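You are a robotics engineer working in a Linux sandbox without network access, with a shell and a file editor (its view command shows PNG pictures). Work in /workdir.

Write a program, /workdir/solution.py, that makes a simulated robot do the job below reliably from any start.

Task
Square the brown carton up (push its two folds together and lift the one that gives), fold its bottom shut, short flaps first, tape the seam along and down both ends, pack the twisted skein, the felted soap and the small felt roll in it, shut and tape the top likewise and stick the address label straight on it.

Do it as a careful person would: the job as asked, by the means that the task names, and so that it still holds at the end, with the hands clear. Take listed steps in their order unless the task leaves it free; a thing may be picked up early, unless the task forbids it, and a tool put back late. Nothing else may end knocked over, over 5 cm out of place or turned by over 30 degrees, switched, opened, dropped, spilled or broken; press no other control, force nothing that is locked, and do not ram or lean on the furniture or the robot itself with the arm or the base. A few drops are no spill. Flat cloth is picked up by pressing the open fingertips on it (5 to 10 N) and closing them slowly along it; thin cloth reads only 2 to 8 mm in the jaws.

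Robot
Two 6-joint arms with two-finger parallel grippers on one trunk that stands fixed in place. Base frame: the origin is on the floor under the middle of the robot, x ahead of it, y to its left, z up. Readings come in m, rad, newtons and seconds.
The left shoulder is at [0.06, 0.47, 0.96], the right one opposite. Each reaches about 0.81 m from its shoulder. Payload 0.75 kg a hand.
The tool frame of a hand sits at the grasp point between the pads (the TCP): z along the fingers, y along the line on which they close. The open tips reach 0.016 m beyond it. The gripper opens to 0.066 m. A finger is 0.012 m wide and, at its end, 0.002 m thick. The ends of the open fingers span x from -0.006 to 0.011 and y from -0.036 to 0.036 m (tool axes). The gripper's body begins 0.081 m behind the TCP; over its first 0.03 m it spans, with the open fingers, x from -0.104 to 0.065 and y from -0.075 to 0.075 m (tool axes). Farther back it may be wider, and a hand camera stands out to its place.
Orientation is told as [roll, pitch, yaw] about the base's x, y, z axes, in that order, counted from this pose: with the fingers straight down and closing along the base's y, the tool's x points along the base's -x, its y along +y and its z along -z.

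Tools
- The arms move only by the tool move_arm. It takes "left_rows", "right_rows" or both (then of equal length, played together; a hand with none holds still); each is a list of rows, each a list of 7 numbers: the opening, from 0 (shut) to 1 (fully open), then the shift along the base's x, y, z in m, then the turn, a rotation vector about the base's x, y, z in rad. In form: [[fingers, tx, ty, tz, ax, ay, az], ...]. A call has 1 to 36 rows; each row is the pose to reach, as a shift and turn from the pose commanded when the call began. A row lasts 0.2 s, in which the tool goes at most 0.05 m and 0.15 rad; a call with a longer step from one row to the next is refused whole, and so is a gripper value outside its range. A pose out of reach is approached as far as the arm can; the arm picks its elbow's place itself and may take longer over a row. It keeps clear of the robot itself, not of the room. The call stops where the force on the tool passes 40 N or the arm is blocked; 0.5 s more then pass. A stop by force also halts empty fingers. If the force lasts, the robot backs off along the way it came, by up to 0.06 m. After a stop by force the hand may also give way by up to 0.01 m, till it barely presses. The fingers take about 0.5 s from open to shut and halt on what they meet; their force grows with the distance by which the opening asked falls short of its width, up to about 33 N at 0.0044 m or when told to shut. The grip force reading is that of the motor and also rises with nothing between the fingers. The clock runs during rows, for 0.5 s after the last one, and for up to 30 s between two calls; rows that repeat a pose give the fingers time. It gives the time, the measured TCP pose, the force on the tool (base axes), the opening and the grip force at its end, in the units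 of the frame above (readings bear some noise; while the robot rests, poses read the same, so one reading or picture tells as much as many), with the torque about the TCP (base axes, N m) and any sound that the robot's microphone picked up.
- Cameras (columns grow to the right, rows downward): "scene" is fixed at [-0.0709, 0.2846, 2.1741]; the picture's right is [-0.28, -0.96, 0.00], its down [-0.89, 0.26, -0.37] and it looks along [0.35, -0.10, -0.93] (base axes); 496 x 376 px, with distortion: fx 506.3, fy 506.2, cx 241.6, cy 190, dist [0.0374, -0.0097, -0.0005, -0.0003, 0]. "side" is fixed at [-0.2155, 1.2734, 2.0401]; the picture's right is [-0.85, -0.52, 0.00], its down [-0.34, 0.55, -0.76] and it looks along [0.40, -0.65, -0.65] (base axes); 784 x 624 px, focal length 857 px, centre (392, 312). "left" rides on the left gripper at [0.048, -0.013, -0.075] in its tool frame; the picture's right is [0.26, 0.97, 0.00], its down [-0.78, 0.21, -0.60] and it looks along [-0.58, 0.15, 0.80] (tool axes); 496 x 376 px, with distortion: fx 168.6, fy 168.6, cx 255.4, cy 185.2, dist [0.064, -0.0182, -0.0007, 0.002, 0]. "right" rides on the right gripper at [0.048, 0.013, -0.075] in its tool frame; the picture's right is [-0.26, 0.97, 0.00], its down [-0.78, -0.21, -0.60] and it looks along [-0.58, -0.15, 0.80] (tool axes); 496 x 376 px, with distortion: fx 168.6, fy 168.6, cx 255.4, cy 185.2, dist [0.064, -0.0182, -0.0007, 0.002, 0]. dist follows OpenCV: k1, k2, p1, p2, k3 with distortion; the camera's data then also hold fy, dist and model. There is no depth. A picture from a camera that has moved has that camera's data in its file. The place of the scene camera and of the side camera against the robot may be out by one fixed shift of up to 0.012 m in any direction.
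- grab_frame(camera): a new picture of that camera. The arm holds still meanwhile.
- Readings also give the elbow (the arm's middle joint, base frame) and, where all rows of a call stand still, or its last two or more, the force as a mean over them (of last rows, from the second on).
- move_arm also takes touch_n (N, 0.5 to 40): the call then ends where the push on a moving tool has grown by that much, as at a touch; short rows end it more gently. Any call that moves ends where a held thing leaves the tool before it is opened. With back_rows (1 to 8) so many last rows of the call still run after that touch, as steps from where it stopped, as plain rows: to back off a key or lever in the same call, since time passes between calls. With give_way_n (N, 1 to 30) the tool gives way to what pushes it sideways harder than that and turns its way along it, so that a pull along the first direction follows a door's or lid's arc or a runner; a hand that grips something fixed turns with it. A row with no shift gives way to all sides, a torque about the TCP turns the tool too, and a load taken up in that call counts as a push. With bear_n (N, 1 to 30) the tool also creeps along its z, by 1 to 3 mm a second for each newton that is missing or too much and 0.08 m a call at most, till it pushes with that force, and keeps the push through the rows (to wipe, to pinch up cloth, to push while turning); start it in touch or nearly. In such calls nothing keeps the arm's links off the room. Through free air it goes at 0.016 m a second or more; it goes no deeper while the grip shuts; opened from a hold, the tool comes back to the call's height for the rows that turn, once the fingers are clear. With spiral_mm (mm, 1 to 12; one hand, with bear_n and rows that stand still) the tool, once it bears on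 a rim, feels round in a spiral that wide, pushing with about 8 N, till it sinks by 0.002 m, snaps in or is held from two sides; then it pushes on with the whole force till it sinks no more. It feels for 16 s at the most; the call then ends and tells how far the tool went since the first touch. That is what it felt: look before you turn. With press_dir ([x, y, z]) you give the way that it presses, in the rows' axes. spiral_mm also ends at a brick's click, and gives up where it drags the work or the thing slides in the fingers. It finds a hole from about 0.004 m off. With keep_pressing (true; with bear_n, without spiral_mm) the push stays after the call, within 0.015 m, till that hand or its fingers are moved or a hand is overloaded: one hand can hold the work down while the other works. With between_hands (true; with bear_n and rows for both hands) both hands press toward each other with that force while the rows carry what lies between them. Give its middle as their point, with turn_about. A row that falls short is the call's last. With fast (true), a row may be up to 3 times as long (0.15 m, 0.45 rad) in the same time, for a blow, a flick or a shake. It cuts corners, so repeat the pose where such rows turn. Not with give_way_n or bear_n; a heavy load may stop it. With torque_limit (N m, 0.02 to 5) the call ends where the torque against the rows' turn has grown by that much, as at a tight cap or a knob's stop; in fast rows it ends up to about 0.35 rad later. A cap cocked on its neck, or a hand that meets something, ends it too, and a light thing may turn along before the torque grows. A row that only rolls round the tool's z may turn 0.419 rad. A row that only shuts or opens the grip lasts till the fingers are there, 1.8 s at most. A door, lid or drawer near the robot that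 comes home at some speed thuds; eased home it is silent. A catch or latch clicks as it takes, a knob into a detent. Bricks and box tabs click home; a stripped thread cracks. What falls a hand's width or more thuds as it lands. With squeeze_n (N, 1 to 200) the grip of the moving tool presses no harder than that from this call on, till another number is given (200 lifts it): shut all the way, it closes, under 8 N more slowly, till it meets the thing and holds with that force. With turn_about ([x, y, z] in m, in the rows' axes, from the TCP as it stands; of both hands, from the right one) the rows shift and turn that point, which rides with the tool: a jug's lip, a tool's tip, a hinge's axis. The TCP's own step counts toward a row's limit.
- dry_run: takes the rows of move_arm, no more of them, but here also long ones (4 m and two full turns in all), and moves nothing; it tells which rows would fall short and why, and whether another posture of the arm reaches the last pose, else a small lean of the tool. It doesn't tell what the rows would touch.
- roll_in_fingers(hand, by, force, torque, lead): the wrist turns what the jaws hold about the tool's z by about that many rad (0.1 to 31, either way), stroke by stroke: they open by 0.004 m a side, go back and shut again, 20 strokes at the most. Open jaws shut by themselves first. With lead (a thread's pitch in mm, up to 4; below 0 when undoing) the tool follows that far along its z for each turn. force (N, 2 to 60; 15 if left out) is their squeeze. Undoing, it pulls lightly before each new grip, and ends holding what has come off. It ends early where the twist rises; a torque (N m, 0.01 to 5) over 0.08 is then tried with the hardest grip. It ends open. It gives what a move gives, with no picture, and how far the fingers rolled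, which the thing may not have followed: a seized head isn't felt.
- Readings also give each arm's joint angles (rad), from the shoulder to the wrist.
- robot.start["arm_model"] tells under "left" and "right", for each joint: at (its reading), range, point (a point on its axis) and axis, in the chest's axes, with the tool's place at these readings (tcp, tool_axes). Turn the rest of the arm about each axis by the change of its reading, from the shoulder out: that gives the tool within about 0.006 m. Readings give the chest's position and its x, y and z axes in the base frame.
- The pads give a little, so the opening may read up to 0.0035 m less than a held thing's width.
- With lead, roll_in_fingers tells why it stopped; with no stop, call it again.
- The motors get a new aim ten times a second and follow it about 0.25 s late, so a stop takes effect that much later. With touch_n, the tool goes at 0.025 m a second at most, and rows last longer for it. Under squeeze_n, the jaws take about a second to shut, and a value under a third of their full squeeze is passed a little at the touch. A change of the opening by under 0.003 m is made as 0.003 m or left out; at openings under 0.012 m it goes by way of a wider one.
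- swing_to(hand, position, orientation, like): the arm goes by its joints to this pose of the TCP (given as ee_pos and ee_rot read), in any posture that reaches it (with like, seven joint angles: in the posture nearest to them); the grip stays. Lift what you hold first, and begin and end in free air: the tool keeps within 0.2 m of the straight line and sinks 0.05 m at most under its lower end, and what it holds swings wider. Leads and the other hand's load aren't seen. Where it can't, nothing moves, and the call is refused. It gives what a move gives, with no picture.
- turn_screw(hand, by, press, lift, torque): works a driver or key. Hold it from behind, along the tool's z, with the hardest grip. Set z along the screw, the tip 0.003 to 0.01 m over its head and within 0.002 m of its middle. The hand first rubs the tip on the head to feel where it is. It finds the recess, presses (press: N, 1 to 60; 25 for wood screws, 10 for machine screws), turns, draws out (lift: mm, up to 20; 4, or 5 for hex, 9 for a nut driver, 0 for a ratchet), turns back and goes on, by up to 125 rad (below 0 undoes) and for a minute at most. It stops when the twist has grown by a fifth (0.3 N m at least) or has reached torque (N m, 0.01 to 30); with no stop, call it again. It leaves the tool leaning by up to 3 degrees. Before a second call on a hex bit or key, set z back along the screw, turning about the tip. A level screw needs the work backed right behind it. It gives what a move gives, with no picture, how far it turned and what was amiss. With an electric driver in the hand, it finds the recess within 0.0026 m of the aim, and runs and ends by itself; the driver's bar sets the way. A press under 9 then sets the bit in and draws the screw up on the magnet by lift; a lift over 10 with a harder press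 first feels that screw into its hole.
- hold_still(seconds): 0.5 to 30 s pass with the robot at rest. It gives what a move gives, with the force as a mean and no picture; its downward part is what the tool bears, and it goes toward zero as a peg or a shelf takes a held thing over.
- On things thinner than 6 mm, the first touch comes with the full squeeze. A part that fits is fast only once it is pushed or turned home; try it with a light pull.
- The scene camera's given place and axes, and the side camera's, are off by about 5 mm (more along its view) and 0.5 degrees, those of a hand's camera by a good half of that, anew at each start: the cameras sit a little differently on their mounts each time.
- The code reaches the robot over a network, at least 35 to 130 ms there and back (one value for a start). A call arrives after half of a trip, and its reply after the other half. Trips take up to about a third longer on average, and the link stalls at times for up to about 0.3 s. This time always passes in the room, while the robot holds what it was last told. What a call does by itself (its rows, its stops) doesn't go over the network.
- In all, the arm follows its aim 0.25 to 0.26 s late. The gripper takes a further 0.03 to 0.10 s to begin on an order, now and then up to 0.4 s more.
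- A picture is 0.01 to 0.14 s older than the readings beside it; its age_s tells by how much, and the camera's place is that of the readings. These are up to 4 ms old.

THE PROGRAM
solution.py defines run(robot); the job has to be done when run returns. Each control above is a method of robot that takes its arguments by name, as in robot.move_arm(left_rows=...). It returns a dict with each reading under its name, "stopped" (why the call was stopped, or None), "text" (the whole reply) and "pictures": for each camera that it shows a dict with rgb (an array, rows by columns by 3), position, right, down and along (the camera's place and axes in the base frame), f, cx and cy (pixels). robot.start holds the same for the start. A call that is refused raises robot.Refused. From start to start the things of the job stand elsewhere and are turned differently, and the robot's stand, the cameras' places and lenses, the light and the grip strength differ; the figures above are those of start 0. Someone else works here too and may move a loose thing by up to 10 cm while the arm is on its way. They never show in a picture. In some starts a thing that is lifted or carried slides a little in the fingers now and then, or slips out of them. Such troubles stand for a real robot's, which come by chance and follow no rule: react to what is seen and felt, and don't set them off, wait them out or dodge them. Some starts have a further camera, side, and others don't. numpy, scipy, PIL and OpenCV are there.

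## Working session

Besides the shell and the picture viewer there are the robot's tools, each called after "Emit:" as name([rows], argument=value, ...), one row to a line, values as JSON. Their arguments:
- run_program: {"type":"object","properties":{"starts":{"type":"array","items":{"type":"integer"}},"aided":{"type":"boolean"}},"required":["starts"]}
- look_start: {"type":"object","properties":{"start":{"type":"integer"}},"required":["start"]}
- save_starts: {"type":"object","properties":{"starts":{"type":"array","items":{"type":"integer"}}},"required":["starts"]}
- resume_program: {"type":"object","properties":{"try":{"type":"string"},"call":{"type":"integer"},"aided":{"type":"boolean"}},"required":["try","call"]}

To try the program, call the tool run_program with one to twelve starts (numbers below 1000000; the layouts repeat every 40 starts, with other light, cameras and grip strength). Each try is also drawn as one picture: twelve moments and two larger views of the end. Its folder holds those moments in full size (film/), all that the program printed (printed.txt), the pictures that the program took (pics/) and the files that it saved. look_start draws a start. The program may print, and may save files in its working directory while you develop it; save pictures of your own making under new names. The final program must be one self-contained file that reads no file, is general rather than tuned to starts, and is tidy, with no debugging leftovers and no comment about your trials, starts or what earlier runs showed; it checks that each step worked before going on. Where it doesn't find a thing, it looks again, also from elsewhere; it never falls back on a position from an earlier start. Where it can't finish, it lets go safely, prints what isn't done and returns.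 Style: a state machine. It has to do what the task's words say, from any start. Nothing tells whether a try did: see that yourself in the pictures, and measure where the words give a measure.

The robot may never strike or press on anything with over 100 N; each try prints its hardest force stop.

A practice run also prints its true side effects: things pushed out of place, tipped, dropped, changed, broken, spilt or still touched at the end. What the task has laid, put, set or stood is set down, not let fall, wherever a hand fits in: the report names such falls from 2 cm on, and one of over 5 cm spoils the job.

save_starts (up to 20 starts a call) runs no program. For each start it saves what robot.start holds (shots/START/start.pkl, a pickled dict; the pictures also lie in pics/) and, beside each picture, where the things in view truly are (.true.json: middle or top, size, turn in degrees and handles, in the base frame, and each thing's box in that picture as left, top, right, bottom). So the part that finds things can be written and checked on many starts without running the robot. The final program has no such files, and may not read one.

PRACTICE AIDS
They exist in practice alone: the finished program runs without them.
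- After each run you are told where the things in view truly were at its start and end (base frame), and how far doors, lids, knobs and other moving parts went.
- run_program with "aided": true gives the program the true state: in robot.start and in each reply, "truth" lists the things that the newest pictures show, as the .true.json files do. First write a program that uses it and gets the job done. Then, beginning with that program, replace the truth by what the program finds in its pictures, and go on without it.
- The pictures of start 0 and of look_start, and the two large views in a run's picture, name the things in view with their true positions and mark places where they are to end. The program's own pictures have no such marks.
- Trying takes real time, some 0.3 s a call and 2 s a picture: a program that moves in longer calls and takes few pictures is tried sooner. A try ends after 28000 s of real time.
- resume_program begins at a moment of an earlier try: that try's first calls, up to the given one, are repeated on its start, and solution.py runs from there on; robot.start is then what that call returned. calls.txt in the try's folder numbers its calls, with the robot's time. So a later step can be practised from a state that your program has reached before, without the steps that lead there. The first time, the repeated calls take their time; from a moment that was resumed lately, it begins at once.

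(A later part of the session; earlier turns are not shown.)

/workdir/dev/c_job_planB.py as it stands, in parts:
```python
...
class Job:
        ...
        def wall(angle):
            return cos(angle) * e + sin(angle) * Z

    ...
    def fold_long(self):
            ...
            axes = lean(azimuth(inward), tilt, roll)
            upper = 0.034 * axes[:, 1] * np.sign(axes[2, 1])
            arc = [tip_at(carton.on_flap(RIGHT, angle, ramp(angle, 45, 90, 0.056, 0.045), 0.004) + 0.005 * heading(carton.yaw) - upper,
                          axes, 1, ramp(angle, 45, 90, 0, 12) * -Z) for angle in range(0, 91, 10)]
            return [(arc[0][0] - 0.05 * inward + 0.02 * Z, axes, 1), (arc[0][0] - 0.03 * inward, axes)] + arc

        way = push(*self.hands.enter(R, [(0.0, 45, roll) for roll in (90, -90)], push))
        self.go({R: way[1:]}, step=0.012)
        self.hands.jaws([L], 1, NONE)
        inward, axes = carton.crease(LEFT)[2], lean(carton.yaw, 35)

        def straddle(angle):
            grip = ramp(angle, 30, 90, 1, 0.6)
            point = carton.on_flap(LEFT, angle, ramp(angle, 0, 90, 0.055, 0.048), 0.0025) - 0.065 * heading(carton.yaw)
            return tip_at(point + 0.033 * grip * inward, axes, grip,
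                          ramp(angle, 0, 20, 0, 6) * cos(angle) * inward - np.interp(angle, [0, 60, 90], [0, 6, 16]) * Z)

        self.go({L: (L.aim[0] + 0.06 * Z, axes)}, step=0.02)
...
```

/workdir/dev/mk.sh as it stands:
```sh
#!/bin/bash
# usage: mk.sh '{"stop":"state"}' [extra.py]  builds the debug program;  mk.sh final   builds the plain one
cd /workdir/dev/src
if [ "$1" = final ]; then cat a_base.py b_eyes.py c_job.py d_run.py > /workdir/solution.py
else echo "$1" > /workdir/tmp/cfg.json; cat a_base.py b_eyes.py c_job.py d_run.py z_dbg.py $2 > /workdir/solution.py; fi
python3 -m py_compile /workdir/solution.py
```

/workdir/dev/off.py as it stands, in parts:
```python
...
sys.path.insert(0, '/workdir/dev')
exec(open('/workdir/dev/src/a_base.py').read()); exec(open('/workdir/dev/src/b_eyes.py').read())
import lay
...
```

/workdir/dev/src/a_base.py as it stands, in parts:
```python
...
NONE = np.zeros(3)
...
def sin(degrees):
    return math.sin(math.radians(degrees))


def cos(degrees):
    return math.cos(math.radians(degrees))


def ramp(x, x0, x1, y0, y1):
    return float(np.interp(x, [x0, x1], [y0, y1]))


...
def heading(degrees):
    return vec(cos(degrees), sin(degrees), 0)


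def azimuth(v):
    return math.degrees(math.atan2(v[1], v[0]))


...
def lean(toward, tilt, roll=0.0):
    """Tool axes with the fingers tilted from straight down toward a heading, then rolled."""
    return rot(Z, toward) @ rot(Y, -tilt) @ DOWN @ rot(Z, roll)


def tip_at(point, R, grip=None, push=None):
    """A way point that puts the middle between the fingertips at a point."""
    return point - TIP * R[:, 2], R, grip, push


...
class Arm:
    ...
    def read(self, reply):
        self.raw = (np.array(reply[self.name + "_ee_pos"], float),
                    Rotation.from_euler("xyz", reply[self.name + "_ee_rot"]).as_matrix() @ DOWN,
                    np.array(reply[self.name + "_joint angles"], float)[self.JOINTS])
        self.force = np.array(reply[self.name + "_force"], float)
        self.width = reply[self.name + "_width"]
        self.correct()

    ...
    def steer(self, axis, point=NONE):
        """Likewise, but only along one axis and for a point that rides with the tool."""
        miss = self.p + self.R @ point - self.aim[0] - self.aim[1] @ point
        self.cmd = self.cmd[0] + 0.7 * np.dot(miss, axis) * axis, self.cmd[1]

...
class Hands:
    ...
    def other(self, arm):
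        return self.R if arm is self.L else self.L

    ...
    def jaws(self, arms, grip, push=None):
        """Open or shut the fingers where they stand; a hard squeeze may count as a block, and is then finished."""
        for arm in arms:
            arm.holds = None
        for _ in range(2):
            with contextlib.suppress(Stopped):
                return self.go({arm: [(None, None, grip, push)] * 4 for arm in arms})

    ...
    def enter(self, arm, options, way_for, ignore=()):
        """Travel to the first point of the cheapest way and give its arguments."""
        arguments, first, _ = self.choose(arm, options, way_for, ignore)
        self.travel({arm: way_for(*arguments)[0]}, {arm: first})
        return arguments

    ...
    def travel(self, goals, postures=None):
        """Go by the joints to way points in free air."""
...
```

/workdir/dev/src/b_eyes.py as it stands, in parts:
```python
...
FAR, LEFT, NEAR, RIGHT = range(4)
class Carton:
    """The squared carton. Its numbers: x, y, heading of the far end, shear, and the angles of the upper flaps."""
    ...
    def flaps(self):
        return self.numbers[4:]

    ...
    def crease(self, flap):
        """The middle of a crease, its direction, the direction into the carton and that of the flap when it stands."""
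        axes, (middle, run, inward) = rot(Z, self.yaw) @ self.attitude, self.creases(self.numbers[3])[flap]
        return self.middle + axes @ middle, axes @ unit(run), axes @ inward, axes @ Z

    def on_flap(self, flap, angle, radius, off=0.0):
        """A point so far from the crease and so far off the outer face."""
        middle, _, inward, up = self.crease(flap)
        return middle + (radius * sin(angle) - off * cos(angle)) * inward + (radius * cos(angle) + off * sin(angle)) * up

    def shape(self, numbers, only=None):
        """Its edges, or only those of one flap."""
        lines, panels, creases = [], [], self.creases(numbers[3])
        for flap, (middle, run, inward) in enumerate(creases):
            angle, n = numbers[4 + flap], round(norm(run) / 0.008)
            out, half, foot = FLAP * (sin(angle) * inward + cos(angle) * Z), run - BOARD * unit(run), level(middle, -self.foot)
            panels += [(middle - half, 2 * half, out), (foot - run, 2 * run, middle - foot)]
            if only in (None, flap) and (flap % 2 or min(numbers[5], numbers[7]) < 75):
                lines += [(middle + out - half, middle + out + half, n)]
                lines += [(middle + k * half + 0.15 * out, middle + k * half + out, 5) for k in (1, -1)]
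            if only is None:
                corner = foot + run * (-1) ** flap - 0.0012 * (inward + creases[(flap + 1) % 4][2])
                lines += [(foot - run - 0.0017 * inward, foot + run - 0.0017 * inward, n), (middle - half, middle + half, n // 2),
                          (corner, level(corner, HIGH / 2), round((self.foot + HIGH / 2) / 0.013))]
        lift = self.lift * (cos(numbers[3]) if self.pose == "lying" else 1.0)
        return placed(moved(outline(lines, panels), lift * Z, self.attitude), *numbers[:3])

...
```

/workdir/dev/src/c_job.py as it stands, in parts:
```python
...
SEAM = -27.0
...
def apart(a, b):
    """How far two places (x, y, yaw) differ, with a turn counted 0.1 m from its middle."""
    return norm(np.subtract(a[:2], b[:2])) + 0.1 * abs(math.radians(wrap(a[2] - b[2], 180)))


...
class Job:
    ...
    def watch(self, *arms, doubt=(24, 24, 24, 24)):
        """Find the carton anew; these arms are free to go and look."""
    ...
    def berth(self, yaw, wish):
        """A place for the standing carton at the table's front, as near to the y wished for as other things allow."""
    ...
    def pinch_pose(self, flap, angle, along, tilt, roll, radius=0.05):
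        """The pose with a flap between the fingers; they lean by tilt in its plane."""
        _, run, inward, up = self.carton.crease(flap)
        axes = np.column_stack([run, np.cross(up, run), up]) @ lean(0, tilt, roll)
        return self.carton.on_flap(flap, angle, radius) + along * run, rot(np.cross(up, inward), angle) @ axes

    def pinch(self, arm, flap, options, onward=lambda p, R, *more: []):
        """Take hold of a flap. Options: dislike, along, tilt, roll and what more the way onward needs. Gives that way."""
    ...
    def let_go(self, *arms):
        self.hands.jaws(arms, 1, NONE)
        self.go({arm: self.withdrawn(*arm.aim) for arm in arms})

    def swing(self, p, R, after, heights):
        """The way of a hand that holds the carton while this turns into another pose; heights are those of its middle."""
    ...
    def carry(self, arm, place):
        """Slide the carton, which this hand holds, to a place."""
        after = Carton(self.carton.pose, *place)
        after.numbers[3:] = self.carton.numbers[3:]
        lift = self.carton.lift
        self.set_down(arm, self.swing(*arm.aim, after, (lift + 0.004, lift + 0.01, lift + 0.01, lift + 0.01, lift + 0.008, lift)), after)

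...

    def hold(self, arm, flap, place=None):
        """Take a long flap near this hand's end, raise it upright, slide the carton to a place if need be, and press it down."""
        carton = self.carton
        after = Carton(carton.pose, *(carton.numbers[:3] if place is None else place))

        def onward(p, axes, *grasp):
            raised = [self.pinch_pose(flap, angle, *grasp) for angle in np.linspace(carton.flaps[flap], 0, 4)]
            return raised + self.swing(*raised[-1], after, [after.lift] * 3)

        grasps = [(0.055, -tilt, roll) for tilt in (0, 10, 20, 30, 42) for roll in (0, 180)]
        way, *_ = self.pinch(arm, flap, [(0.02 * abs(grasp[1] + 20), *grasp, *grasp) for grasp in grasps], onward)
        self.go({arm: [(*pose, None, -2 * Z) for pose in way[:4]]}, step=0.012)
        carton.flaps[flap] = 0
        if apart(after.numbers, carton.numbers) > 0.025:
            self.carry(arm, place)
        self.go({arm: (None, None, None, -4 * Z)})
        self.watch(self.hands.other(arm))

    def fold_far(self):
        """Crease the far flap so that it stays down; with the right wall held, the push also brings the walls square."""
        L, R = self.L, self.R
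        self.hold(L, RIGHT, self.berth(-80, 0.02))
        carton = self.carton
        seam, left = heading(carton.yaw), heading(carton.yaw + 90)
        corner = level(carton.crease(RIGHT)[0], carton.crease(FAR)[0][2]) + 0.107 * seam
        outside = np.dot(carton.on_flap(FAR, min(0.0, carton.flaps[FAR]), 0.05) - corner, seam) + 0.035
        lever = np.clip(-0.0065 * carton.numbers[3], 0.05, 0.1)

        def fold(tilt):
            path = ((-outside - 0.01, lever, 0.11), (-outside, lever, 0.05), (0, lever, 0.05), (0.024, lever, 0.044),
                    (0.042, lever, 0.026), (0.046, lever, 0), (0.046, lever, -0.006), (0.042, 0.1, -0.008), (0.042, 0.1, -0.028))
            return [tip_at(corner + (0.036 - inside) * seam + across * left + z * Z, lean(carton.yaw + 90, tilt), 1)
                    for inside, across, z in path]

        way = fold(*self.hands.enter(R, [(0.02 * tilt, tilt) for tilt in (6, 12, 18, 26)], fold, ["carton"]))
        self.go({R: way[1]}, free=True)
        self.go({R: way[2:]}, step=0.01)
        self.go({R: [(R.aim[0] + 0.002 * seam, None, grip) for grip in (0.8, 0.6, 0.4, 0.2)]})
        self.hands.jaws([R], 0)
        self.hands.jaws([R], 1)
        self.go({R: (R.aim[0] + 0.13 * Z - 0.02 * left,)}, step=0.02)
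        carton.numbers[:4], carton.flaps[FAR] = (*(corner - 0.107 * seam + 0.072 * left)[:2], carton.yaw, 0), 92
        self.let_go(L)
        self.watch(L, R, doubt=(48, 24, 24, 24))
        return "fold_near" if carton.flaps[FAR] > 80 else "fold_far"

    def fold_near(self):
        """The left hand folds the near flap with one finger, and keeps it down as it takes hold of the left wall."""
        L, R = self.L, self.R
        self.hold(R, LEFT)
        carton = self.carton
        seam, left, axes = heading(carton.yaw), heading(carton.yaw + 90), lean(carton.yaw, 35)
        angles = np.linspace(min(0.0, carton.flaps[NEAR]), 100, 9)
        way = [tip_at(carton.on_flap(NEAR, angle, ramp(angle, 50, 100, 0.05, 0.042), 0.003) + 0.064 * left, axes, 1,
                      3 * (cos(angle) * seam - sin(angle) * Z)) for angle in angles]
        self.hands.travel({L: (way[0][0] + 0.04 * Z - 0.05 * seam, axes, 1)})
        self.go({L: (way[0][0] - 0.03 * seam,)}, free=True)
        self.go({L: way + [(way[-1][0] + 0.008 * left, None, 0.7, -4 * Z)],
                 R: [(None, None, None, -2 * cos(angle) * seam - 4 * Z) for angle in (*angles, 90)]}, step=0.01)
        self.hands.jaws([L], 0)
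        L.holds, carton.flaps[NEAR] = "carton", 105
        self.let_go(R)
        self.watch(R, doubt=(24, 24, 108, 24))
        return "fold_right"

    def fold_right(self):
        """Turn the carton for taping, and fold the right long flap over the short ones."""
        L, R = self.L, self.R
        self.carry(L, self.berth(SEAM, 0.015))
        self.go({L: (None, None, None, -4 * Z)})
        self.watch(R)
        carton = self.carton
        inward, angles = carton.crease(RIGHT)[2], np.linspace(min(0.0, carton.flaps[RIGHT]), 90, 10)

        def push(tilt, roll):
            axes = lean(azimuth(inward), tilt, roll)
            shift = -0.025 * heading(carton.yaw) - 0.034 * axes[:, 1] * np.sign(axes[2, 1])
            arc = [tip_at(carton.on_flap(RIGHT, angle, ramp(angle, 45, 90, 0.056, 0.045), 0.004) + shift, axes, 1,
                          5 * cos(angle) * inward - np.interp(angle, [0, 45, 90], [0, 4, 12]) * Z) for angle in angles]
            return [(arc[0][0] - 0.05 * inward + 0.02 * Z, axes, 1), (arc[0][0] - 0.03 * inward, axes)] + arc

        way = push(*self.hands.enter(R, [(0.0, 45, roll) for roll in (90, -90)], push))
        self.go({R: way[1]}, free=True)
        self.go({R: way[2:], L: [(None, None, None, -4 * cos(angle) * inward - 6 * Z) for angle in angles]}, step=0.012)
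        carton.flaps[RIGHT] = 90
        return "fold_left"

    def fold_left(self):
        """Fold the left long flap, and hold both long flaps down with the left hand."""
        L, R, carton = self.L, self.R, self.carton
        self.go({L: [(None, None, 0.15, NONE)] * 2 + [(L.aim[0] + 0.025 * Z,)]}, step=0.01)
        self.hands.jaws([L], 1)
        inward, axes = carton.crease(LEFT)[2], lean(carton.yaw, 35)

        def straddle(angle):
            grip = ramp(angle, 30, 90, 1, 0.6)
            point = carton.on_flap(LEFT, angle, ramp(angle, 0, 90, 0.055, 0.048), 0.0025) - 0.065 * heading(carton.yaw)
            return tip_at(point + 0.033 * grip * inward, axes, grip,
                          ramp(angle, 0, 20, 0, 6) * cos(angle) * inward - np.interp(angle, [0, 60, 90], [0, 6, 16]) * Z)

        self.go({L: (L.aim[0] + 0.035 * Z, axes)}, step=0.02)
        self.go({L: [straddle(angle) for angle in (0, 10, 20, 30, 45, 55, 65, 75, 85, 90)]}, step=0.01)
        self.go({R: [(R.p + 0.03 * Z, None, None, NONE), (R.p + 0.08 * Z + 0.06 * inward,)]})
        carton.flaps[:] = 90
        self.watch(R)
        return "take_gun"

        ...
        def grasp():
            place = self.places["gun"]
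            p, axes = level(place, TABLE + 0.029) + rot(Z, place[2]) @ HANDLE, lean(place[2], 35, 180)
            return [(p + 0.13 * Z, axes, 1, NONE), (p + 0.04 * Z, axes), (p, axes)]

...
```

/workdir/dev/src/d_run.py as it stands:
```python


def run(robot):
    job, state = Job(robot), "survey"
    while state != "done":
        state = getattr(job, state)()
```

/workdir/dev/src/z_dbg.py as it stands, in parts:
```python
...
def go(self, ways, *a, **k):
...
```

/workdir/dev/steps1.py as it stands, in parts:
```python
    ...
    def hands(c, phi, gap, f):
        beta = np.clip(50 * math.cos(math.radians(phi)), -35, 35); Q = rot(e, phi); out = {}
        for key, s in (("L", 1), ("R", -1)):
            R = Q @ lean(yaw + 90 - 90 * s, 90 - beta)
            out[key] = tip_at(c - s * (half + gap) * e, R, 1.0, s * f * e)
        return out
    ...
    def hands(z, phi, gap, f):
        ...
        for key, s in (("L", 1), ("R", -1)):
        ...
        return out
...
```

View /workdir/tmp/a.png

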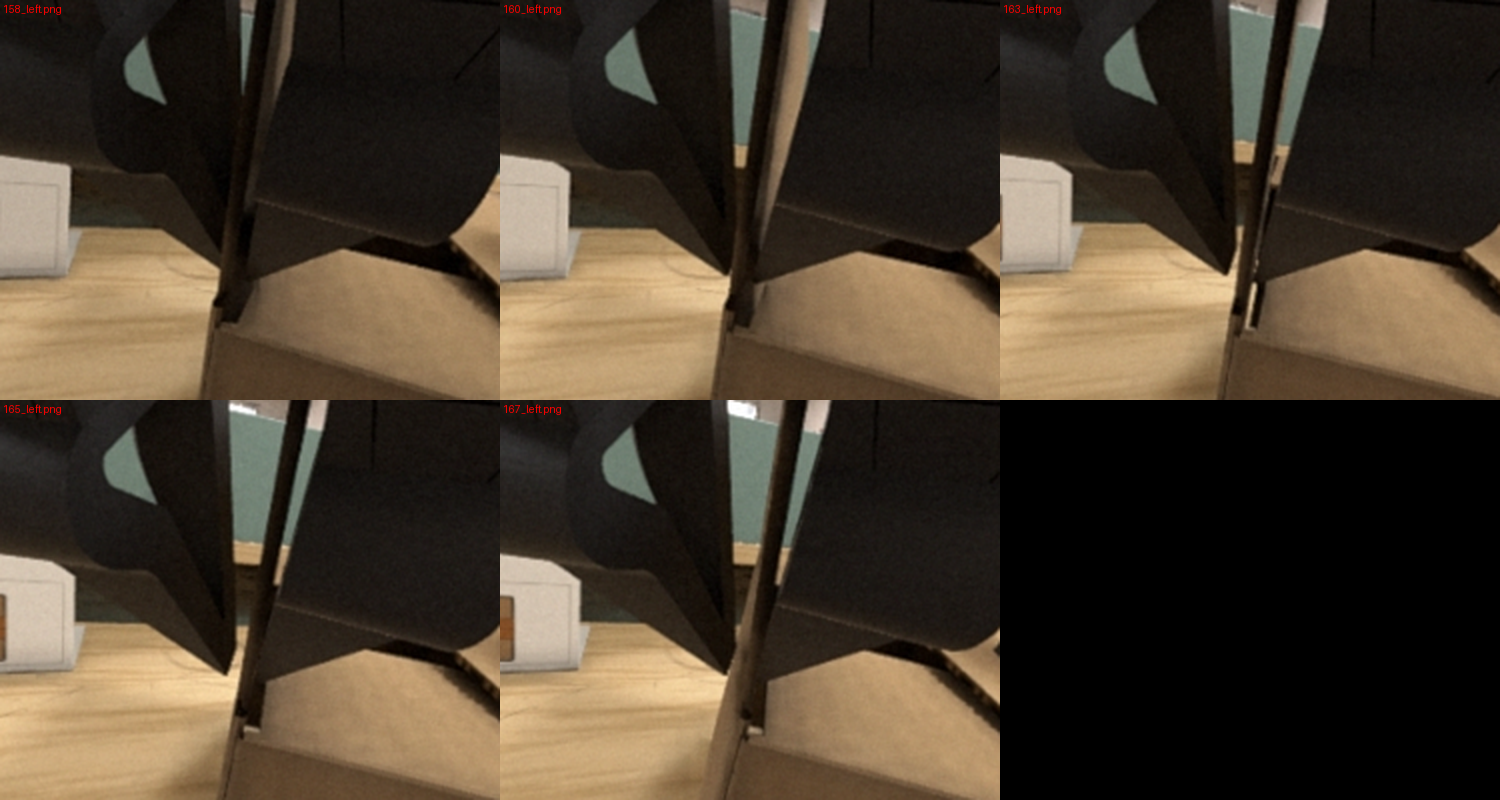

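```bash
cd /workdir; python3 - <<'EOF'
p='dev/src/c_job.py'; s=open(p).read()
old=s[s.index("    def fold_near(self):"):s.index("    def fold_right(self):")]
new='''    def fold_near(self):
        """The left hand folds the near flap with one finger, which keeps it down as it pinches the left flap above its crease."""
        L, R = self.L, self.R
        self.hold(R, LEFT)
        carton = self.carton
        seam, left, axes = heading(carton.yaw), heading(carton.yaw + 90), lean(carton.yaw, 35)
        angles = np.linspace(min(0.0, carton.flaps[NEAR]), 105, 9)
        way = [tip_at(carton.on_flap(NEAR, angle, 0.05, 0.003) + 0.064 * left, axes, 1, 3 * (cos(angle) * seam - sin(angle) * Z))
               for angle in angles]
        seat = tip_at(carton.top - 0.054 * seam + 0.072 * left + 0.004 * Z, axes, 0.6, -1.5 * Z)
        self.hands.travel({L: (way[0][0] + 0.04 * Z - 0.05 * seam, axes, 1)})
        self.go({L: (way[0][0] - 0.03 * seam,)}, free=True)
        self.go({L: way + [seat], R: [(None, None, None, -2 * cos(angle) * seam - 4 * Z) for angle in (*angles, 90)]}, step=0.01)
        L.steer(Z)
        self.hands.jaws([L], 0)
        L.holds, carton.flaps[NEAR] = "carton", 80
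        self.let_go(R)
        self.watch(R, doubt=(24, 24, 80, 24))
        return "fold_right"

'''
s=s.replace(old,new)
s=s.replace('''        self.go({L: [(None, None, 0.15, NONE)] * 2 + [(L.aim[0] + 0.025 * Z,)]}, step=0.01)
        self.hands.jaws([L], 1)
''','''        self.hands.jaws([L], 1, NONE)
''').replace('''        self.go({L: (L.aim[0] + 0.035 * Z, axes)}, step=0.02)''','''        self.go({L: (L.aim[0] + 0.04 * Z, axes)}, step=0.02)''')
open(p,'w').write(s)
EOF
dev/mk.sh '{"fits":1,"stop":"tape","peek":["fold_left"],"every":4,"cams":["side"]}'
```

```text
(no output)
```

Emit:
resume_program(try="076_start0", call=100, aided=true)

```text
start 0: the program ran to its end; ended at 204 s after 31 calls; force stops 0; side effects: order is still touched; order back bottom is still touched; order left bottom is still touched; picture: runs/081_start0/film.png
truly, at the start (base frame, m): brown carton middle [0.495, 0.122, 0.742], turned -85.0 degrees; twisted skein middle [0.518, 0.536, 0.758], turned 175.0 degrees; brown carton inside top [0.451, 0.119, 0.813], turned -85.0 degrees; felted soap middle [0.387, 0.399, 0.756], turned 102.0 degrees; small felt roll middle [0.474, 0.335, 0.759], turned -74.0 degrees; address label middle [0.499, -0.385, 0.815], turned -81.0 degrees; leaflet middle [0.709, 0.42, 0.887], turned -88.0 degrees; brown carton left bottom flap middle [0.41, 0.15, 0.748], turned to 0.0 degrees (shut 90.0, open 0.0); brown carton left wall middle [0.492, 0.157, 0.748], turned to 2.0 degrees (shut 90.0, open 0.0); brown carton back bottom flap middle [0.421, -0.024, 0.751], turned to 0.0 degrees (shut 90.0, open 0.0); brown carton left top flap middle [0.574, 0.164, 0.748], turned to 0.0 degrees (shut 90.0, open 0.0); brown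 carton front bottom flap middle [0.409, 0.115, 0.742], turned to 0.0 degrees (shut 90.0, open 0.0); brown carton front top flap middle [0.581, 0.13, 0.742], turned to 0.0 degrees (shut 90.0, open 0.0); brown carton back wall middle [0.507, -0.017, 0.751], turned to 178.0 degrees (shut 90.0, open 0.0); teal tape gun middle [0.531, -0.195, 0.769], turned -3.0 degrees; brown carton back top flap middle [0.593, -0.01, 0.751], turned to 0.0 degrees (shut 90.0, open 0.0)
truly, at the end (base frame, m): brown carton middle [0.428, -0.022, 0.861], turned -20.0 degrees; twisted skein middle [0.518, 0.536, 0.758], turned 175.0 degrees; brown carton inside top [0.453, 0.046, 0.906], turned -20.0 degrees; felted soap middle [0.387, 0.399, 0.756], turned 102.0 degrees; small felt roll middle [0.474, 0.335, 0.759], turned -74.0 degrees; address label middle [0.499, -0.385, 0.815], turned -81.0 degrees; brown carton front bottom flap middle [0.428, -0.022, 0.948], turned to -0.4 degrees (shut 90.0, open 0.0); brown carton back bottom flap middle [0.484, 0.112, 0.947], turned to -1.4 degrees (shut 90.0, open 0.0); brown carton back wall middle [0.484, 0.111, 0.861], turned to 92.8 degrees (shut 90.0, open 0.0); brown carton left bottom flap middle [0.387, 0.068, 0.918], turned to 73.6 degrees (shut 90.0, open 0.0); brown carton left wall middle [0.356, 0.081, 0.861], turned to 87.1 degrees (shut 90.0, open 0.0); brown carton front top flap middle [0.428, -0.022, 0.775], turned to -0.1 degrees (shut 90.0, open 0.0); brown carton right bottom flap middle [0.524, 0.021, 0.905], turned to 94.7 degrees (shut 90.0, open 0.0); brown carton left top flap middle [0.356, 0.081, 0.779], turned to -0.0 degrees (shut 90.0, open 0.0); brown carton back top flap middle [0.482, 0.106, 0.775], turned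 to 8.0 degrees (shut 90.0, open 0.0); brown carton right wall middle [0.556, 0.008, 0.861], turned to 87.1 degrees (shut 90.0, open 0.0)
truly, parts that move: brown carton left bottom flap turns from 90 (shut) to 0 (open) degrees: 0 at the start, 0 to 86.1 on the way, 73.6 at the end; brown carton left wall turns from 90 (shut) to 0 (open) degrees: 2 at the start, 2 to 92.4 on the way, 87.1 at the end; brown carton back bottom flap turns from 90 (shut) to 0 (open) degrees: 0 at the start, -1.9 to 0.9 on the way, -1.4 at the end; brown carton left top flap turns from 90 (shut) to 0 (open) degrees: 0 at the start, 0 to 0 on the way, -0 at the end; brown carton front bottom flap turns from 90 (shut) to 0 (open) degrees: 0 at the start, -0.4 to 0.2 on the way, -0.4 at the end; brown carton front top flap turns from 90 (shut) to 0 (open) degrees: 0 at the start, -1.6 to 1.3 on the way, -0.1 at the end; brown carton back wall turns from 90 (shut) to 0 (open) degrees: 178 at the start, 87.6 to 178 on the way, 92.8 at the end; brown carton back top flap turns from 90 (shut) to 0 (open) degrees: 0 at the start, 0 to 11.9 on the way, 8 at the end
resumed 077_start0/state100.key fold_near 0.000
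  fit 109 bottom up 0.387 0.046 -79 sh-4 q0.81 -7,2,-0@95/95 -6,1,-0@0/0 -7,3,-0@-1/1 -7,4,-1@2/-0 1s
  fit 119 bottom up 0.387 0.042 -79 sh3 q0.83 -5,2,-1@96/95 -5,3,-1@2/-1 -5,3,-1@86/85 -5,1,-0@-3/-0 1s
  fit 126 bottom up 0.407 0.021 -28 sh-2 q0.84 -5,4,-1@97/95 -5,5,-1@4/-1 -5,5,-1@73/73 -5,4,-0@-3/-0 1s
  STOP 131 in row 1 (left hand): the arm was blocked (hand on something outside); the command
    ~~~^^^^^^^^^^^^^^^^^^^^^
  File "solution.py", line 353, in go
    raise Stopped(why)
<run_path>.Stopped: stopped in row 1 (left hand): the arm was blocked (hand on something outside); the commanded pose is now the measured one

fold_near@100 fold_right@119 fold_left@129 -> fold_left
```

```bash
cd /workdir; sed -n '/== fold_near/,$p' runs/081_start0/log.txt | cut -c1-200 | tail -48
```

```text
== fold_near 100
  choose right [0.055, -42.0, 180.0, 0.055, -42.0, 180.0] [ 0.7  0.7  0.7  0.6  1.4 -1.1] 0.78
 [101 165s travel:459] r [ 0.468 -0.001  1.024] e[ 1  0 -1] r0 F[-11  -8  -3] w0.0656
 [102 166s pinch:1213] r [0.465 0.013 0.949] e[-2  0 -2] r0 F[0 1 3] w0.0656
 [103 168s jaws:370] r [0.465 0.014 0.948] e[-2  1 -2] r0 F[2 1 3] w0.0024
 [104 170s hold:1279] r [0.466 0.014 0.948] e[-2  1 -3] r0 F[-6 -5  0] w0.0024
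 [105 170s hold:1283] r [0.467 0.014 0.947] e[-1  1 -3] r0 F[-9 -7  2] w0.0024
 [106 171s travel:459] l [0.342 0.228 1.035] e[ 2 -1  6] r1 F[-3  2 -1] w0.0656
  fit 109 bottom up 0.387 0.046 -79 sh-4 q0.81 -7,2,-0@95/95 -6,1,-0@0/0 -7,3,-0@-1/1 -7,4,-1@2/-0 1s
 [110 174s travel:459] l [0.421 0.217 1.002] e[0 1 4] r0 F[-5  1 -1] w0.0656
 [111 175s fold_near:1325] l [0.426 0.194 0.959] e[ 1 -2  1] r1 F[1 1 2] w0.0656
 [112 180s fold_near:1326] l [0.443 0.112 0.915] e[-5 -1 -4] r1 F[-6  3  1] w0.0397 r [0.468 0.014 0.947] e[ 0  1 -3] r0 F[4 4 7] w0.0024
 [113 181s jaws:370] l [0.446 0.115 0.916] e[-2  2 -3] r1 F[-5  3  0] w0.0024
 [114 183s jaws:370] r [0.467 0.014 0.944] e[ 0  1 -6] r1 F[7 6 2] w0.0659
 [115 184s let_go:1228] r [ 0.474 -0.011  0.994] e[ 2 -1 -7] r1 F[ 1  1 -4] w0.0659
 [116 188s travel:459] r [ 0.337 -0.138  1.027] e[-1  0 -2] r0 F[5 4 2] w0.0659
  fit 119 bottom up 0.387 0.042 -79 sh3 q0.83 -5,2,-1@96/95 -5,3,-1@2/-1 -5,3,-1@86/85 -5,1,-0@-3/-0 1s
== fold_right 119
 [120 191s set_down:1240] l [0.404 0.115 0.924] e[-1  1 -3] r0 F[ 5 -6 -4] w0.0024
 [121 192s set_down:1241] l [0.39  0.106 0.919] e[-3 -1  0] r0 F[-3  6  0] w0.0024
 [122 193s fold_right:1338] l [0.39  0.107 0.918] e[-2  0 -1] r0 F[-4  4  1] w0.0022
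 [123 194s travel:459] r [ 0.36  -0.172  1.027] e[-1 -2 -2] r0 F[ 1  2 -2] w0.0659
  fit 126 bottom up 0.407 0.021 -28 sh-2 q0.84 -5,4,-1@97/95 -5,5,-1@4/-1 -5,5,-1@73/73 -5,4,-0@-3/-0 1s
  choose right [45.0, -90.0] [ 0.9 -0.1  2.2  0.4  0.3 -2.1] 0.50
 [127 198s travel:459] r [ 0.31  -0.101  0.962] e[-1  0 -1] r1 F[1 0 2] w0.0659
 [128 199s fold_right:1351] r [ 0.322 -0.084  0.945] e[ 1 -1  1] r0 F[-3 -5  1] w0.0659
 [129 202s fold_right:1352] r [ 0.372 -0.026  0.885] e[ 13 -14  -7] r3 F[ -4 -15  15] w0.0659 l [0.417 0.136 0.915] e[24 28 -4] r6 F[ 0 15  5] w0.0024
== fold_left 129
 [130 204s jaws:370] l [0.434 0.158 0.917] e[42 50 -1] r7 F[ 3 23  4] w0.0626
  STOP 131 in row 1 (left hand): the arm was blocked (hand on something outside); the command
 [131 204s fold_left:1368] l [0.435 0.16  0.917] e[0 0 0] r0 F[-3  4  2] w0.0656
  ^ raised in fold_left:1368
    ~~~^^^^^^^^^^^^^^^^^^^^^
  File "solution.py", line 353, in go
    raise Stopped(why)
<run_path>.Stopped: stopped in row 1 (left hand): the arm was blocked (hand on something outside); the commanded pose is now the measured one
```

```bash
cd /workdir; python3 - <<'EOF'
p='dev/src/c_job.py'; s=open(p).read()
old=s[s.index("    def hold(self, arm, flap, place=None):"):s.index("    def fold_far(self):")]
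new='''    def hold(self, arm, along, place):
        """Take the right long flap toward one end, raise it upright, slide the carton to a place, and press it down."""
        carton, after = self.carton, Carton(self.carton.pose, *place)

        def onward(p, axes, *grasp):
            raised = [self.pinch_pose(RIGHT, angle, *grasp) for angle in np.linspace(carton.flaps[RIGHT], 0, 4)]
            return raised + self.swing(*raised[-1], after, [after.lift] * 3)

        grasps = [(along, -np.sign(along) * tilt, roll) for tilt in (0, 10, 20, 30, 42) for roll in (0, 180)]
        way, *_ = self.pinch(arm, RIGHT, [(0.02 * abs(abs(grasp[1]) - 20), *grasp, *grasp) for grasp in grasps], onward)
        self.go({arm: [(*pose, None, -2 * Z) for pose in way[:4]]}, step=0.012)
        carton.flaps[RIGHT] = 0
        if apart(after.numbers, carton.numbers) > 0.025:
            self.carry(arm, place)
        self.go({arm: (None, None, None, -4 * Z)})
        self.watch(self.hands.other(arm))

'''
s=s.replace(old,new).replace("self.hold(L, RIGHT, self.berth(-80, 0.02))","self.hold(L, 0.055, self.berth(-80, 0.02))")
old=s[s.index("    def fold_near(self):"):s.index("    def fold_left(self):")]
new='''    def fold_near(self):
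        """One finger of the left hand folds the near flap and keeps it down; the other one backs the left wall."""
        L, R = self.L, self.R
        self.hold(R, -0.025, self.berth(SEAM, 0.015))
        carton = self.carton
        seam, left, axes = heading(carton.yaw), heading(carton.yaw + 90), lean(carton.yaw, 35)
        angles = np.linspace(min(0.0, carton.flaps[NEAR]), 102, 9)
        way = [tip_at(carton.on_flap(NEAR, angle, 0.05, 0.003) + 0.077 * left, axes, 1, 2.5 * (cos(angle) * seam - sin(angle) * Z))
               for angle in angles]
        self.hands.travel({L: (way[0][0] + 0.04 * Z - 0.05 * seam, axes, 1)})
        self.go({L: (way[0][0] - 0.03 * seam,)}, free=True)
        self.go({L: way + [(way[-1][0] - 0.033 * (1 - grip) * left, None, grip) for grip in (0.85, 0.7, 0.55, 0.44)],
                 R: [(None, None, None, -2 * cos(angle) * seam - 4 * Z) for angle in (*angles, 90)]}, step=0.01)
        carton.flaps[NEAR] = 100
        self.let_go(R)
        self.watch(R, doubt=(24, 24, 100, 24))
        return "fold_right"

    def fold_right(self):
        """Fold the right long flap over the short ones, pushing against the left hand."""
        L, R, carton = self.L, self.R, self.carton
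        inward, angles = carton.crease(RIGHT)[2], np.linspace(min(0.0, carton.flaps[RIGHT]), 90, 10)

        def push(tilt, roll):
            axes = lean(azimuth(inward), tilt, roll)
            shift = -0.045 * heading(carton.yaw) - 0.034 * axes[:, 1] * np.sign(axes[2, 1])
            arc = [tip_at(carton.on_flap(RIGHT, angle, ramp(angle, 45, 90, 0.056, 0.045), 0.004) + shift, axes, 1,
                          5 * cos(angle) * inward - np.interp(angle, [0, 45, 90], [2, 5, 12]) * Z) for angle in angles]
            return [(arc[0][0] - 0.05 * inward + 0.02 * Z, axes, 1), (arc[0][0] - 0.03 * inward, axes)] + arc

        way = push(*self.hands.enter(R, [(0.0, 45, roll) for roll in (90, -90)], push))
        self.go({R: way[1]}, free=True)
        self.go({R: way[2:], L: [(None, None, None, -4.5 * cos(angle) * inward - 2.5 * Z) for angle in angles]}, step=0.012)
        carton.flaps[RIGHT] = 90
        return "fold_left"

'''
s=s.replace(old,new)
s=s.replace('''        self.hands.jaws([L], 1, NONE)
        inward, axes''','''        inward, axes''').replace('''        self.go({L: (L.aim[0] + 0.04 * Z, axes)}, step=0.02)''','''        self.go({L: [(L.aim[0] + 0.025 * Z - 0.004 * inward, None, None, NONE), (L.aim[0] + 0.05 * Z - 0.006 * inward, axes, 1)]}, step=0.015)''')
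open(p,'w').write(s)
EOF
dev/mk.sh '{"fits":1,"stop":"take_gun","peek":["fold_right","fold_left"],"every":3,"cams":["side"]}'
```

```text
(no output)
```

Emit:
resume_program(try="076_start0", call=100, aided=true)

```text
start 0: the program ran to its end; ended at 219 s after 47 calls; force stops 0; side effects: order back bottom is still touched; order front bottom is still touched; picture: runs/082_start0/film.png
truly, at the start (base frame, m): brown carton middle [0.495, 0.122, 0.742], turned -85.0 degrees; twisted skein middle [0.518, 0.536, 0.758], turned 175.0 degrees; brown carton inside top [0.451, 0.119, 0.813], turned -85.0 degrees; felted soap middle [0.387, 0.399, 0.756], turned 102.0 degrees; small felt roll middle [0.474, 0.335, 0.759], turned -74.0 degrees; address label middle [0.499, -0.385, 0.815], turned -81.0 degrees; leaflet middle [0.709, 0.42, 0.887], turned -88.0 degrees; brown carton left bottom flap middle [0.41, 0.15, 0.748], turned to 0.0 degrees (shut 90.0, open 0.0); brown carton left wall middle [0.492, 0.157, 0.748], turned to 2.0 degrees (shut 90.0, open 0.0); brown carton back bottom flap middle [0.421, -0.024, 0.751], turned to 0.0 degrees (shut 90.0, open 0.0); brown carton left top flap middle [0.574, 0.164, 0.748], turned to 0.0 degrees (shut 90.0, open 0.0); brown carton front bottom flap middle [0.409, 0.115, 0.742], turned to 0.0 degrees (shut 90.0, open 0.0); brown carton front top flap middle [0.581, 0.13, 0.742], turned to 0.0 degrees (shut 90.0, open 0.0); brown carton back wall middle [0.507, -0.017, 0.751], turned to 178.0 degrees (shut 90.0, open 0.0); teal tape gun middle [0.531, -0.195, 0.769], turned -3.0 degrees; brown carton back top flap middle [0.593, -0.01, 0.751], turned to 0.0 degrees (shut 90.0, open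 0.0)
truly, at the end (base frame, m): brown carton middle [0.386, -0.051, 0.861], turned -28.0 degrees; twisted skein middle [0.518, 0.536, 0.758], turned 175.0 degrees; brown carton inside top [0.419, 0.012, 0.906], turned -28.0 degrees; felted soap middle [0.387, 0.399, 0.756], turned 102.0 degrees; small felt roll middle [0.474, 0.335, 0.759], turned -74.0 degrees; address label middle [0.499, -0.385, 0.815], turned -81.0 degrees; brown carton left bottom flap middle [0.358, 0.043, 0.908], turned to 90.0 degrees (shut 90.0, open 0.0); brown carton left wall middle [0.328, 0.061, 0.861], turned to 87.3 degrees (shut 90.0, open 0.0); brown carton front bottom flap middle [0.402, -0.019, 0.912], turned to 90.4 degrees (shut 90.0, open 0.0); brown carton back bottom flap middle [0.442, 0.041, 0.912], turned to 90.3 degrees (shut 90.0, open 0.0); brown carton back wall middle [0.458, 0.073, 0.861], turned to 92.7 degrees (shut 90.0, open 0.0); brown carton right bottom flap middle [0.486, -0.021, 0.905], turned to 94.8 degrees (shut 90.0, open 0.0); brown carton left top flap middle [0.328, 0.061, 0.779], turned to -0.0 degrees (shut 90.0, open 0.0); brown carton back top flap middle [0.458, 0.072, 0.775], turned to 1.0 degrees (shut 90.0, open 0.0); brown carton front top flap middle [0.385, -0.052, 0.775], turned to -1.3 degrees (shut 90.0, open 0.0); brown carton right wall middle [0.516, -0.039, 0.861], turned to 87.3 degrees (shut 90.0, open 0.0)
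truly, parts that move: brown carton left bottom flap turns from 90 (shut) to 0 (open) degrees: 0 at the start, 0 to 104.6 on the way, 90 at the end; brown carton left wall turns from 90 (shut) to 0 (open) degrees: 2 at the start, 2 to 89.8 on the way, 87.3 at the end; brown carton back bottom flap turns from 90 (shut) to 0 (open) degrees: 0 at the start, -1.3 to 90.3 on the way, 90.3 at the end; brown carton left top flap turns from 90 (shut) to 0 (open) degrees: 0 at the start, 0 to 0 on the way, -0 at the end; brown carton front bottom flap turns from 90 (shut) to 0 (open) degrees: 0 at the start, -1.9 to 90.7 on the way, 90.4 at the end; brown carton front top flap turns from 90 (shut) to 0 (open) degrees: 0 at the start, -2.4 to 1.4 on the way, -1.3 at the end; brown carton back wall turns from 90 (shut) to 0 (open) degrees: 178 at the start, 90.2 to 178 on the way, 92.7 at the end; brown carton back top flap turns from 90 (shut) to 0 (open) degrees: 0 at the start, -0.3 to 5.4 on the way, 1 at the end
resumed 081_start0/state100.key fold_near 0.000
  fit 111 bottom up 0.412 0.013 -27 sh-2 q0.82 -5,2,-0@95/95 -5,2,-0@-1/-1 -6,2,-0@2/1 -5,1,-0@0/0 1s
  fit 120 bottom up 0.417 0.014 -32 sh-1 q0.80 -7,0,-0@103/95 -4,4,-0@1/-1 -4,7,-0@103/103 -7,4,-0@-2/0 1s
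    return _nx.concatenate(arrs, 0, dtype=dtype, casting=casting)
           ~~~~~~~~~~~~~~~^^^^^^^^^^^^^^^^^^^^^^^^^^^^^^^^^^^^^^^
ValueError: need at least one array to concatenate

fold_near@100 fold_right@120 fold_left@126 -> fold_left
```

```bash
cd /workdir; sed -n '/== fold_near/,$p' $(ls -d runs/*_start0 | tail -1)/log.txt | cut -c1-200 | tail -52
```

```text
== fold_near 100
  choose right [-0.025, 10.0, 0.0, -0.025, 10.0, 0.0] [ 1.   0.6  0.8  0.1  1.6 -0.7] 0.94
 [101 164s travel:459] r [0.317 0.006 1.024] e[ 0  0 -2] r0 F[ -6 -10  -4] w0.0656
 [102 166s pinch:1213] r [0.32  0.01  0.944] e[ 0  0 -2] r0 F[0 2 3] w0.0656
 [103 168s jaws:370] r [0.32  0.01  0.943] e[-1  0 -3] r0 F[-1 -3  1] w0.0024
 [104 169s hold:1278] r [0.32  0.01  0.943] e[-2  0 -3] r0 F[-5 -8 -2] w0.0024
 [105 172s set_down:1240] r [ 0.378 -0.051  0.95 ] e[-2 -2 -4] r1 F[-4 -4 -1] w0.0024
 [106 173s set_down:1241] r [ 0.396 -0.059  0.943] e[-2  0 -3] r1 F[-8 -8 -2] w0.0024
 [107 174s hold:1282] r [ 0.396 -0.059  0.943] e[-1  0 -3] r0 F[-3 -3  2] w0.0024
 [108 175s travel:459] l [0.363 0.199 1.032] e[ 2 -1  3] r0 F[-4  3 -1] w0.0656
  fit 111 bottom up 0.412 0.013 -27 sh-2 q0.82 -5,2,-0@95/95 -5,2,-0@-1/-1 -6,2,-0@2/1 -5,1,-0@0/0 1s
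 [112 180s travel:459] l [0.305 0.154 1.002] e[ 1 -1  4] r1 F[ 3 -5  1] w0.0656
 [113 181s fold_near:1323] l [0.323 0.143 0.96 ] e[ 1 -3  2] r0 F[0 0 2] w0.0656
 [114 187s fold_near:1324] l [0.392 0.094 0.905] e[6 4 4] r1 F[-1  6  5] w0.0292 r [ 0.4   -0.06   0.943] e[ 2 -1 -3] r1 F[ 6  6 11] w0.0024
 [115 188s jaws:370] r [ 0.399 -0.06   0.94 ] e[ 1 -1 -6] r1 F[-2 -2 -2] w0.0659
 [116 189s let_go:1228] r [ 0.403 -0.06   1.005] e[ 0  1 -1] r0 F[-6 -7 -3] w0.0659
 [117 194s travel:459] r [ 0.361 -0.171  1.028] e[-1  1 -2] r0 F[5 5 2] w0.0659
  fit 120 bottom up 0.417 0.014 -32 sh-1 q0.80 -7,0,-0@103/95 -4,4,-0@1/-1 -4,7,-0@103/103 -7,4,-0@-2/0 1s
== fold_right 120
  choose right [45.0, -90.0] [ 1.  -0.1  2.2  0.   0.3 -1.6] 0.64
 [121 199s travel:459] r [ 0.298 -0.091  0.964] e[0 0 0] r0 F[0 0 3] w0.0659
 [122 200s fold_right:1344] r [ 0.308 -0.074  0.942] e[-1  0 -1] r0 F[-3 -4  0] w0.0659
       W88 Wb92 bb-1 lb103 rb95 c [0.385, -0.051, 0.861] -30 t90
 [123 202s fold_right:1345] r [ 0.333 -0.034  0.938] e[-2 -2 -5] r0 F[ -6 -11   2] w0.0656 l [0.387 0.088 0.904] e[ 0 -2  3] r0 F[0 5 5] w0.0297
       W87 Wb93 bb-1 fb24 ft1 lb104 rb95 c [0.382, -0.055, 0.862] -28 t90
 [124 203s fold_right:1345] r [ 0.345 -0.013  0.92 ] e[-3 -2 -7] r1 F[-6 -9  4] w0.0659 l [0.388 0.089 0.904] e[ 1 -1  3] r1 F[1 2 6] w0.0297
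       W87 Wb93 bb-1 bt2 fb54 ft1 lb104 rb95 c [0.384, -0.054, 0.861] -28 t90
 [125 204s fold_right:1345] r [ 0.349 -0.007  0.892] e[-2 -2 -8] r1 F[-1 -1 11] w0.0659 l [0.392 0.093 0.903] e[5 3 3] r1 F[1 2 4] w0.0292
       W87 Wb93 bb-1 bt5 fb86 ft-2 lb104 rb95 c [0.386, -0.05, 0.861] -28 t90
 [126 205s fold_right:1345] r [ 0.349 -0.007  0.887] e[-2 -2 -5] r0 F[-1 -2 18] w0.0659 l [0.391 0.092 0.903] e[4 2 3] r1 F[-2  6  5] w0.0292
       W87 Wb93 bb-1 bt4 fb91 ft-2 lb105 rb95 c [0.386, -0.051, 0.861] -28 t90
== fold_left 126
 [127 207s fold_left:1360] l [0.389 0.093 0.95 ] e[ 0 -2 -1] r0 F[ 1 -2 -4] w0.0659
       W87 Wb93 bb-1 bt2 fb90 ft-2 lb94 rb95 c [0.386, -0.05, 0.861] -28 t90
 [128 209s fold_left:1361] l [0.374 0.066 0.967] e[ 0 -1  4] r1 F[-2 11  3] w0.0659
       W87 Wb93 bb13 bt2 fb90 ft-2 lb92 rb95 c [0.386, -0.05, 0.861] -28 t90
 [129 210s fold_left:1361] l [0.365 0.051 0.945] e[ 0 -1  2] r2 F[2 0 9] w0.0551
       W87 Wb93 bb49 bt2 fb90 ft-2 lb92 rb95 c [0.386, -0.05, 0.861] -28 t90
 [130 212s fold_left:1361] l [0.361 0.049 0.916] e[-3 -1 -3] r2 F[-1  0 19] w0.0421
       W87 Wb93 bb90 bt2 fb90 ft-2 lb90 rb95 c [0.386, -0.05, 0.861] -28 t90
 [131 213s fold_left:1361] l [0.36  0.048 0.915] e[-4 -3  1] r1 F[-4  4 25] w0.0402
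       W87 Wb93 bb90 bt2 fb90 ft-2 lb90 rb95 c [0.386, -0.05, 0.861] -28 t90
 [132 216s fold_left:1362] r [ 0.317 -0.059  0.966] e[-1 -2 -1] r1 F[3 5 0] w0.0659
       W87 Wb93 bb90 bt1 fb90 ft-1 lb90 rb95 c [0.386, -0.051, 0.861] -28 t90
 [133 219s travel:459] r [ 0.367 -0.171  1.028] e[ 0  0 -1] r0 F[ 0  0 -4] w0.0659
    return _nx.concatenate(arrs, 0, dtype=dtype, casting=casting)
           ~~~~~~~~~~~~~~~^^^^^^^^^^^^^^^^^^^^^^^^^^^^^^^^^^^^^^^
ValueError: need at least one array to concatenate
```

```bash
cd /workdir; python3 - <<'EOF'
p='dev/src/b_eyes.py'; s=open(p).read()
s=s.replace("if only in (None, flap) and (flap % 2 or min(numbers[5], numbers[7]) < 75):","if only == flap or only is None and (flap % 2 or min(numbers[5], numbers[7]) < 75):")
open(p,'w').write(s)
p='dev/src/c_job.py'; s=open(p).read()
s=s.replace('''        carton.flaps[:] = 90
        self.watch(R)
''','''        carton.flaps[:] = 90
        self.watch(R, doubt=(0, 24, 0, 24))
''')
open(p,'w').write(s)
EOF
dev/mk.sh '{"fits":1,"stop":"put_gun","peek":["roll_tape"],"every":1,"cams":["side"]}'
```

```text
(no output)
```

Emit:
resume_program(try="082_start0", call=120, aided=true)

```text
start 0: the program ran to its end; ended at 288 s after 81 calls; force stops 0; side effects: order gun is still touched; picture: runs/083_start0/film.png
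truly, at the start (base frame, m): brown carton middle [0.495, 0.122, 0.742], turned -85.0 degrees; twisted skein middle [0.518, 0.536, 0.758], turned 175.0 degrees; brown carton inside top [0.451, 0.119, 0.813], turned -85.0 degrees; felted soap middle [0.387, 0.399, 0.756], turned 102.0 degrees; small felt roll middle [0.474, 0.335, 0.759], turned -74.0 degrees; address label middle [0.499, -0.385, 0.815], turned -81.0 degrees; leaflet middle [0.709, 0.42, 0.887], turned -88.0 degrees; brown carton left bottom flap middle [0.41, 0.15, 0.748], turned to 0.0 degrees (shut 90.0, open 0.0); brown carton left wall middle [0.492, 0.157, 0.748], turned to 2.0 degrees (shut 90.0, open 0.0); brown carton back bottom flap middle [0.421, -0.024, 0.751], turned to 0.0 degrees (shut 90.0, open 0.0); brown carton left top flap middle [0.574, 0.164, 0.748], turned to 0.0 degrees (shut 90.0, open 0.0); brown carton front bottom flap middle [0.409, 0.115, 0.742], turned to 0.0 degrees (shut 90.0, open 0.0); brown carton front top flap middle [0.581, 0.13, 0.742], turned to 0.0 degrees (shut 90.0, open 0.0); brown carton back wall middle [0.507, -0.017, 0.751], turned to 178.0 degrees (shut 90.0, open 0.0); teal tape gun middle [0.531, -0.195, 0.769], turned -3.0 degrees; brown carton back top flap middle [0.593, -0.01, 0.751], turned to 0.0 degrees (shut 90.0, open 0.0)
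truly, at the end (base frame, m): brown carton middle [0.384, -0.053, 0.861], turned -28.0 degrees; twisted skein middle [0.518, 0.536, 0.758], turned 175.0 degrees; brown carton inside top [0.418, 0.01, 0.906], turned -28.0 degrees; felted soap middle [0.387, 0.399, 0.756], turned 102.0 degrees; small felt roll middle [0.474, 0.335, 0.759], turned -74.0 degrees; address label middle [0.499, -0.385, 0.815], turned -81.0 degrees; teal tape gun middle [0.26, 0.098, 1.117], turned -33.0 degrees; brown carton back bottom flap middle [0.441, 0.039, 0.912], turned to 90.3 degrees (shut 90.0, open 0.0); brown carton back wall middle [0.457, 0.071, 0.861], turned to 92.7 degrees (shut 90.0, open 0.0); brown carton right bottom flap middle [0.485, -0.023, 0.905], turned to 94.8 degrees (shut 90.0, open 0.0); brown carton left bottom flap middle [0.357, 0.041, 0.908], turned to 90.0 degrees (shut 90.0, open 0.0); brown carton front bottom flap middle [0.401, -0.021, 0.912], turned to 90.3 degrees (shut 90.0, open 0.0); brown carton right wall middle [0.515, -0.041, 0.861], turned to 87.3 degrees (shut 90.0, open 0.0); brown carton back top flap middle [0.457, 0.07, 0.775], turned to 1.9 degrees (shut 90.0, open 0.0); brown carton left wall middle [0.327, 0.059, 0.861], turned to 87.3 degrees (shut 90.0, open 0.0); brown carton left top flap middle [0.327, 0.059, 0.779], turned to -0.0 degrees (shut 90.0, open 0.0)
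truly, parts that move: brown carton left bottom flap turns from 90 (shut) to 0 (open) degrees: 0 at the start, 0 to 105.2 on the way, 90 at the end; brown carton left wall turns from 90 (shut) to 0 (open) degrees: 2 at the start, 2 to 89.8 on the way, 87.3 at the end; brown carton back bottom flap turns from 90 (shut) to 0 (open) degrees: 0 at the start, -1.3 to 90.4 on the way, 90.3 at the end; brown carton left top flap turns from 90 (shut) to 0 (open) degrees: 0 at the start, 0 to 0 on the way, -0 at the end; brown carton front bottom flap turns from 90 (shut) to 0 (open) degrees: 0 at the start, -1.9 to 90.8 on the way, 90.3 at the end; brown carton front top flap turns from 90 (shut) to 0 (open) degrees: 0 at the start, -2.8 to 1.3 on the way, -0.8 at the end; brown carton back wall turns from 90 (shut) to 0 (open) degrees: 178 at the start, 90.2 to 178 on the way, 92.7 at the end; brown carton back top flap turns from 90 (shut) to 0 (open) degrees: 0 at the start, -0.3 to 6.1 on the way, 1.9 at the end
resumed 082_start0/state120.key fold_right 0.001
  fit 130 bottom up 0.415 0.011 -28 sh-2 q0.74 -6,1,-0@90/95 -6,1,-0@92/90 -6,2,-0@90/90 -6,1,-0@93/90 1s
fold_right@120 fold_left@123 take_gun@130 tape@137 -> put_gun
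```

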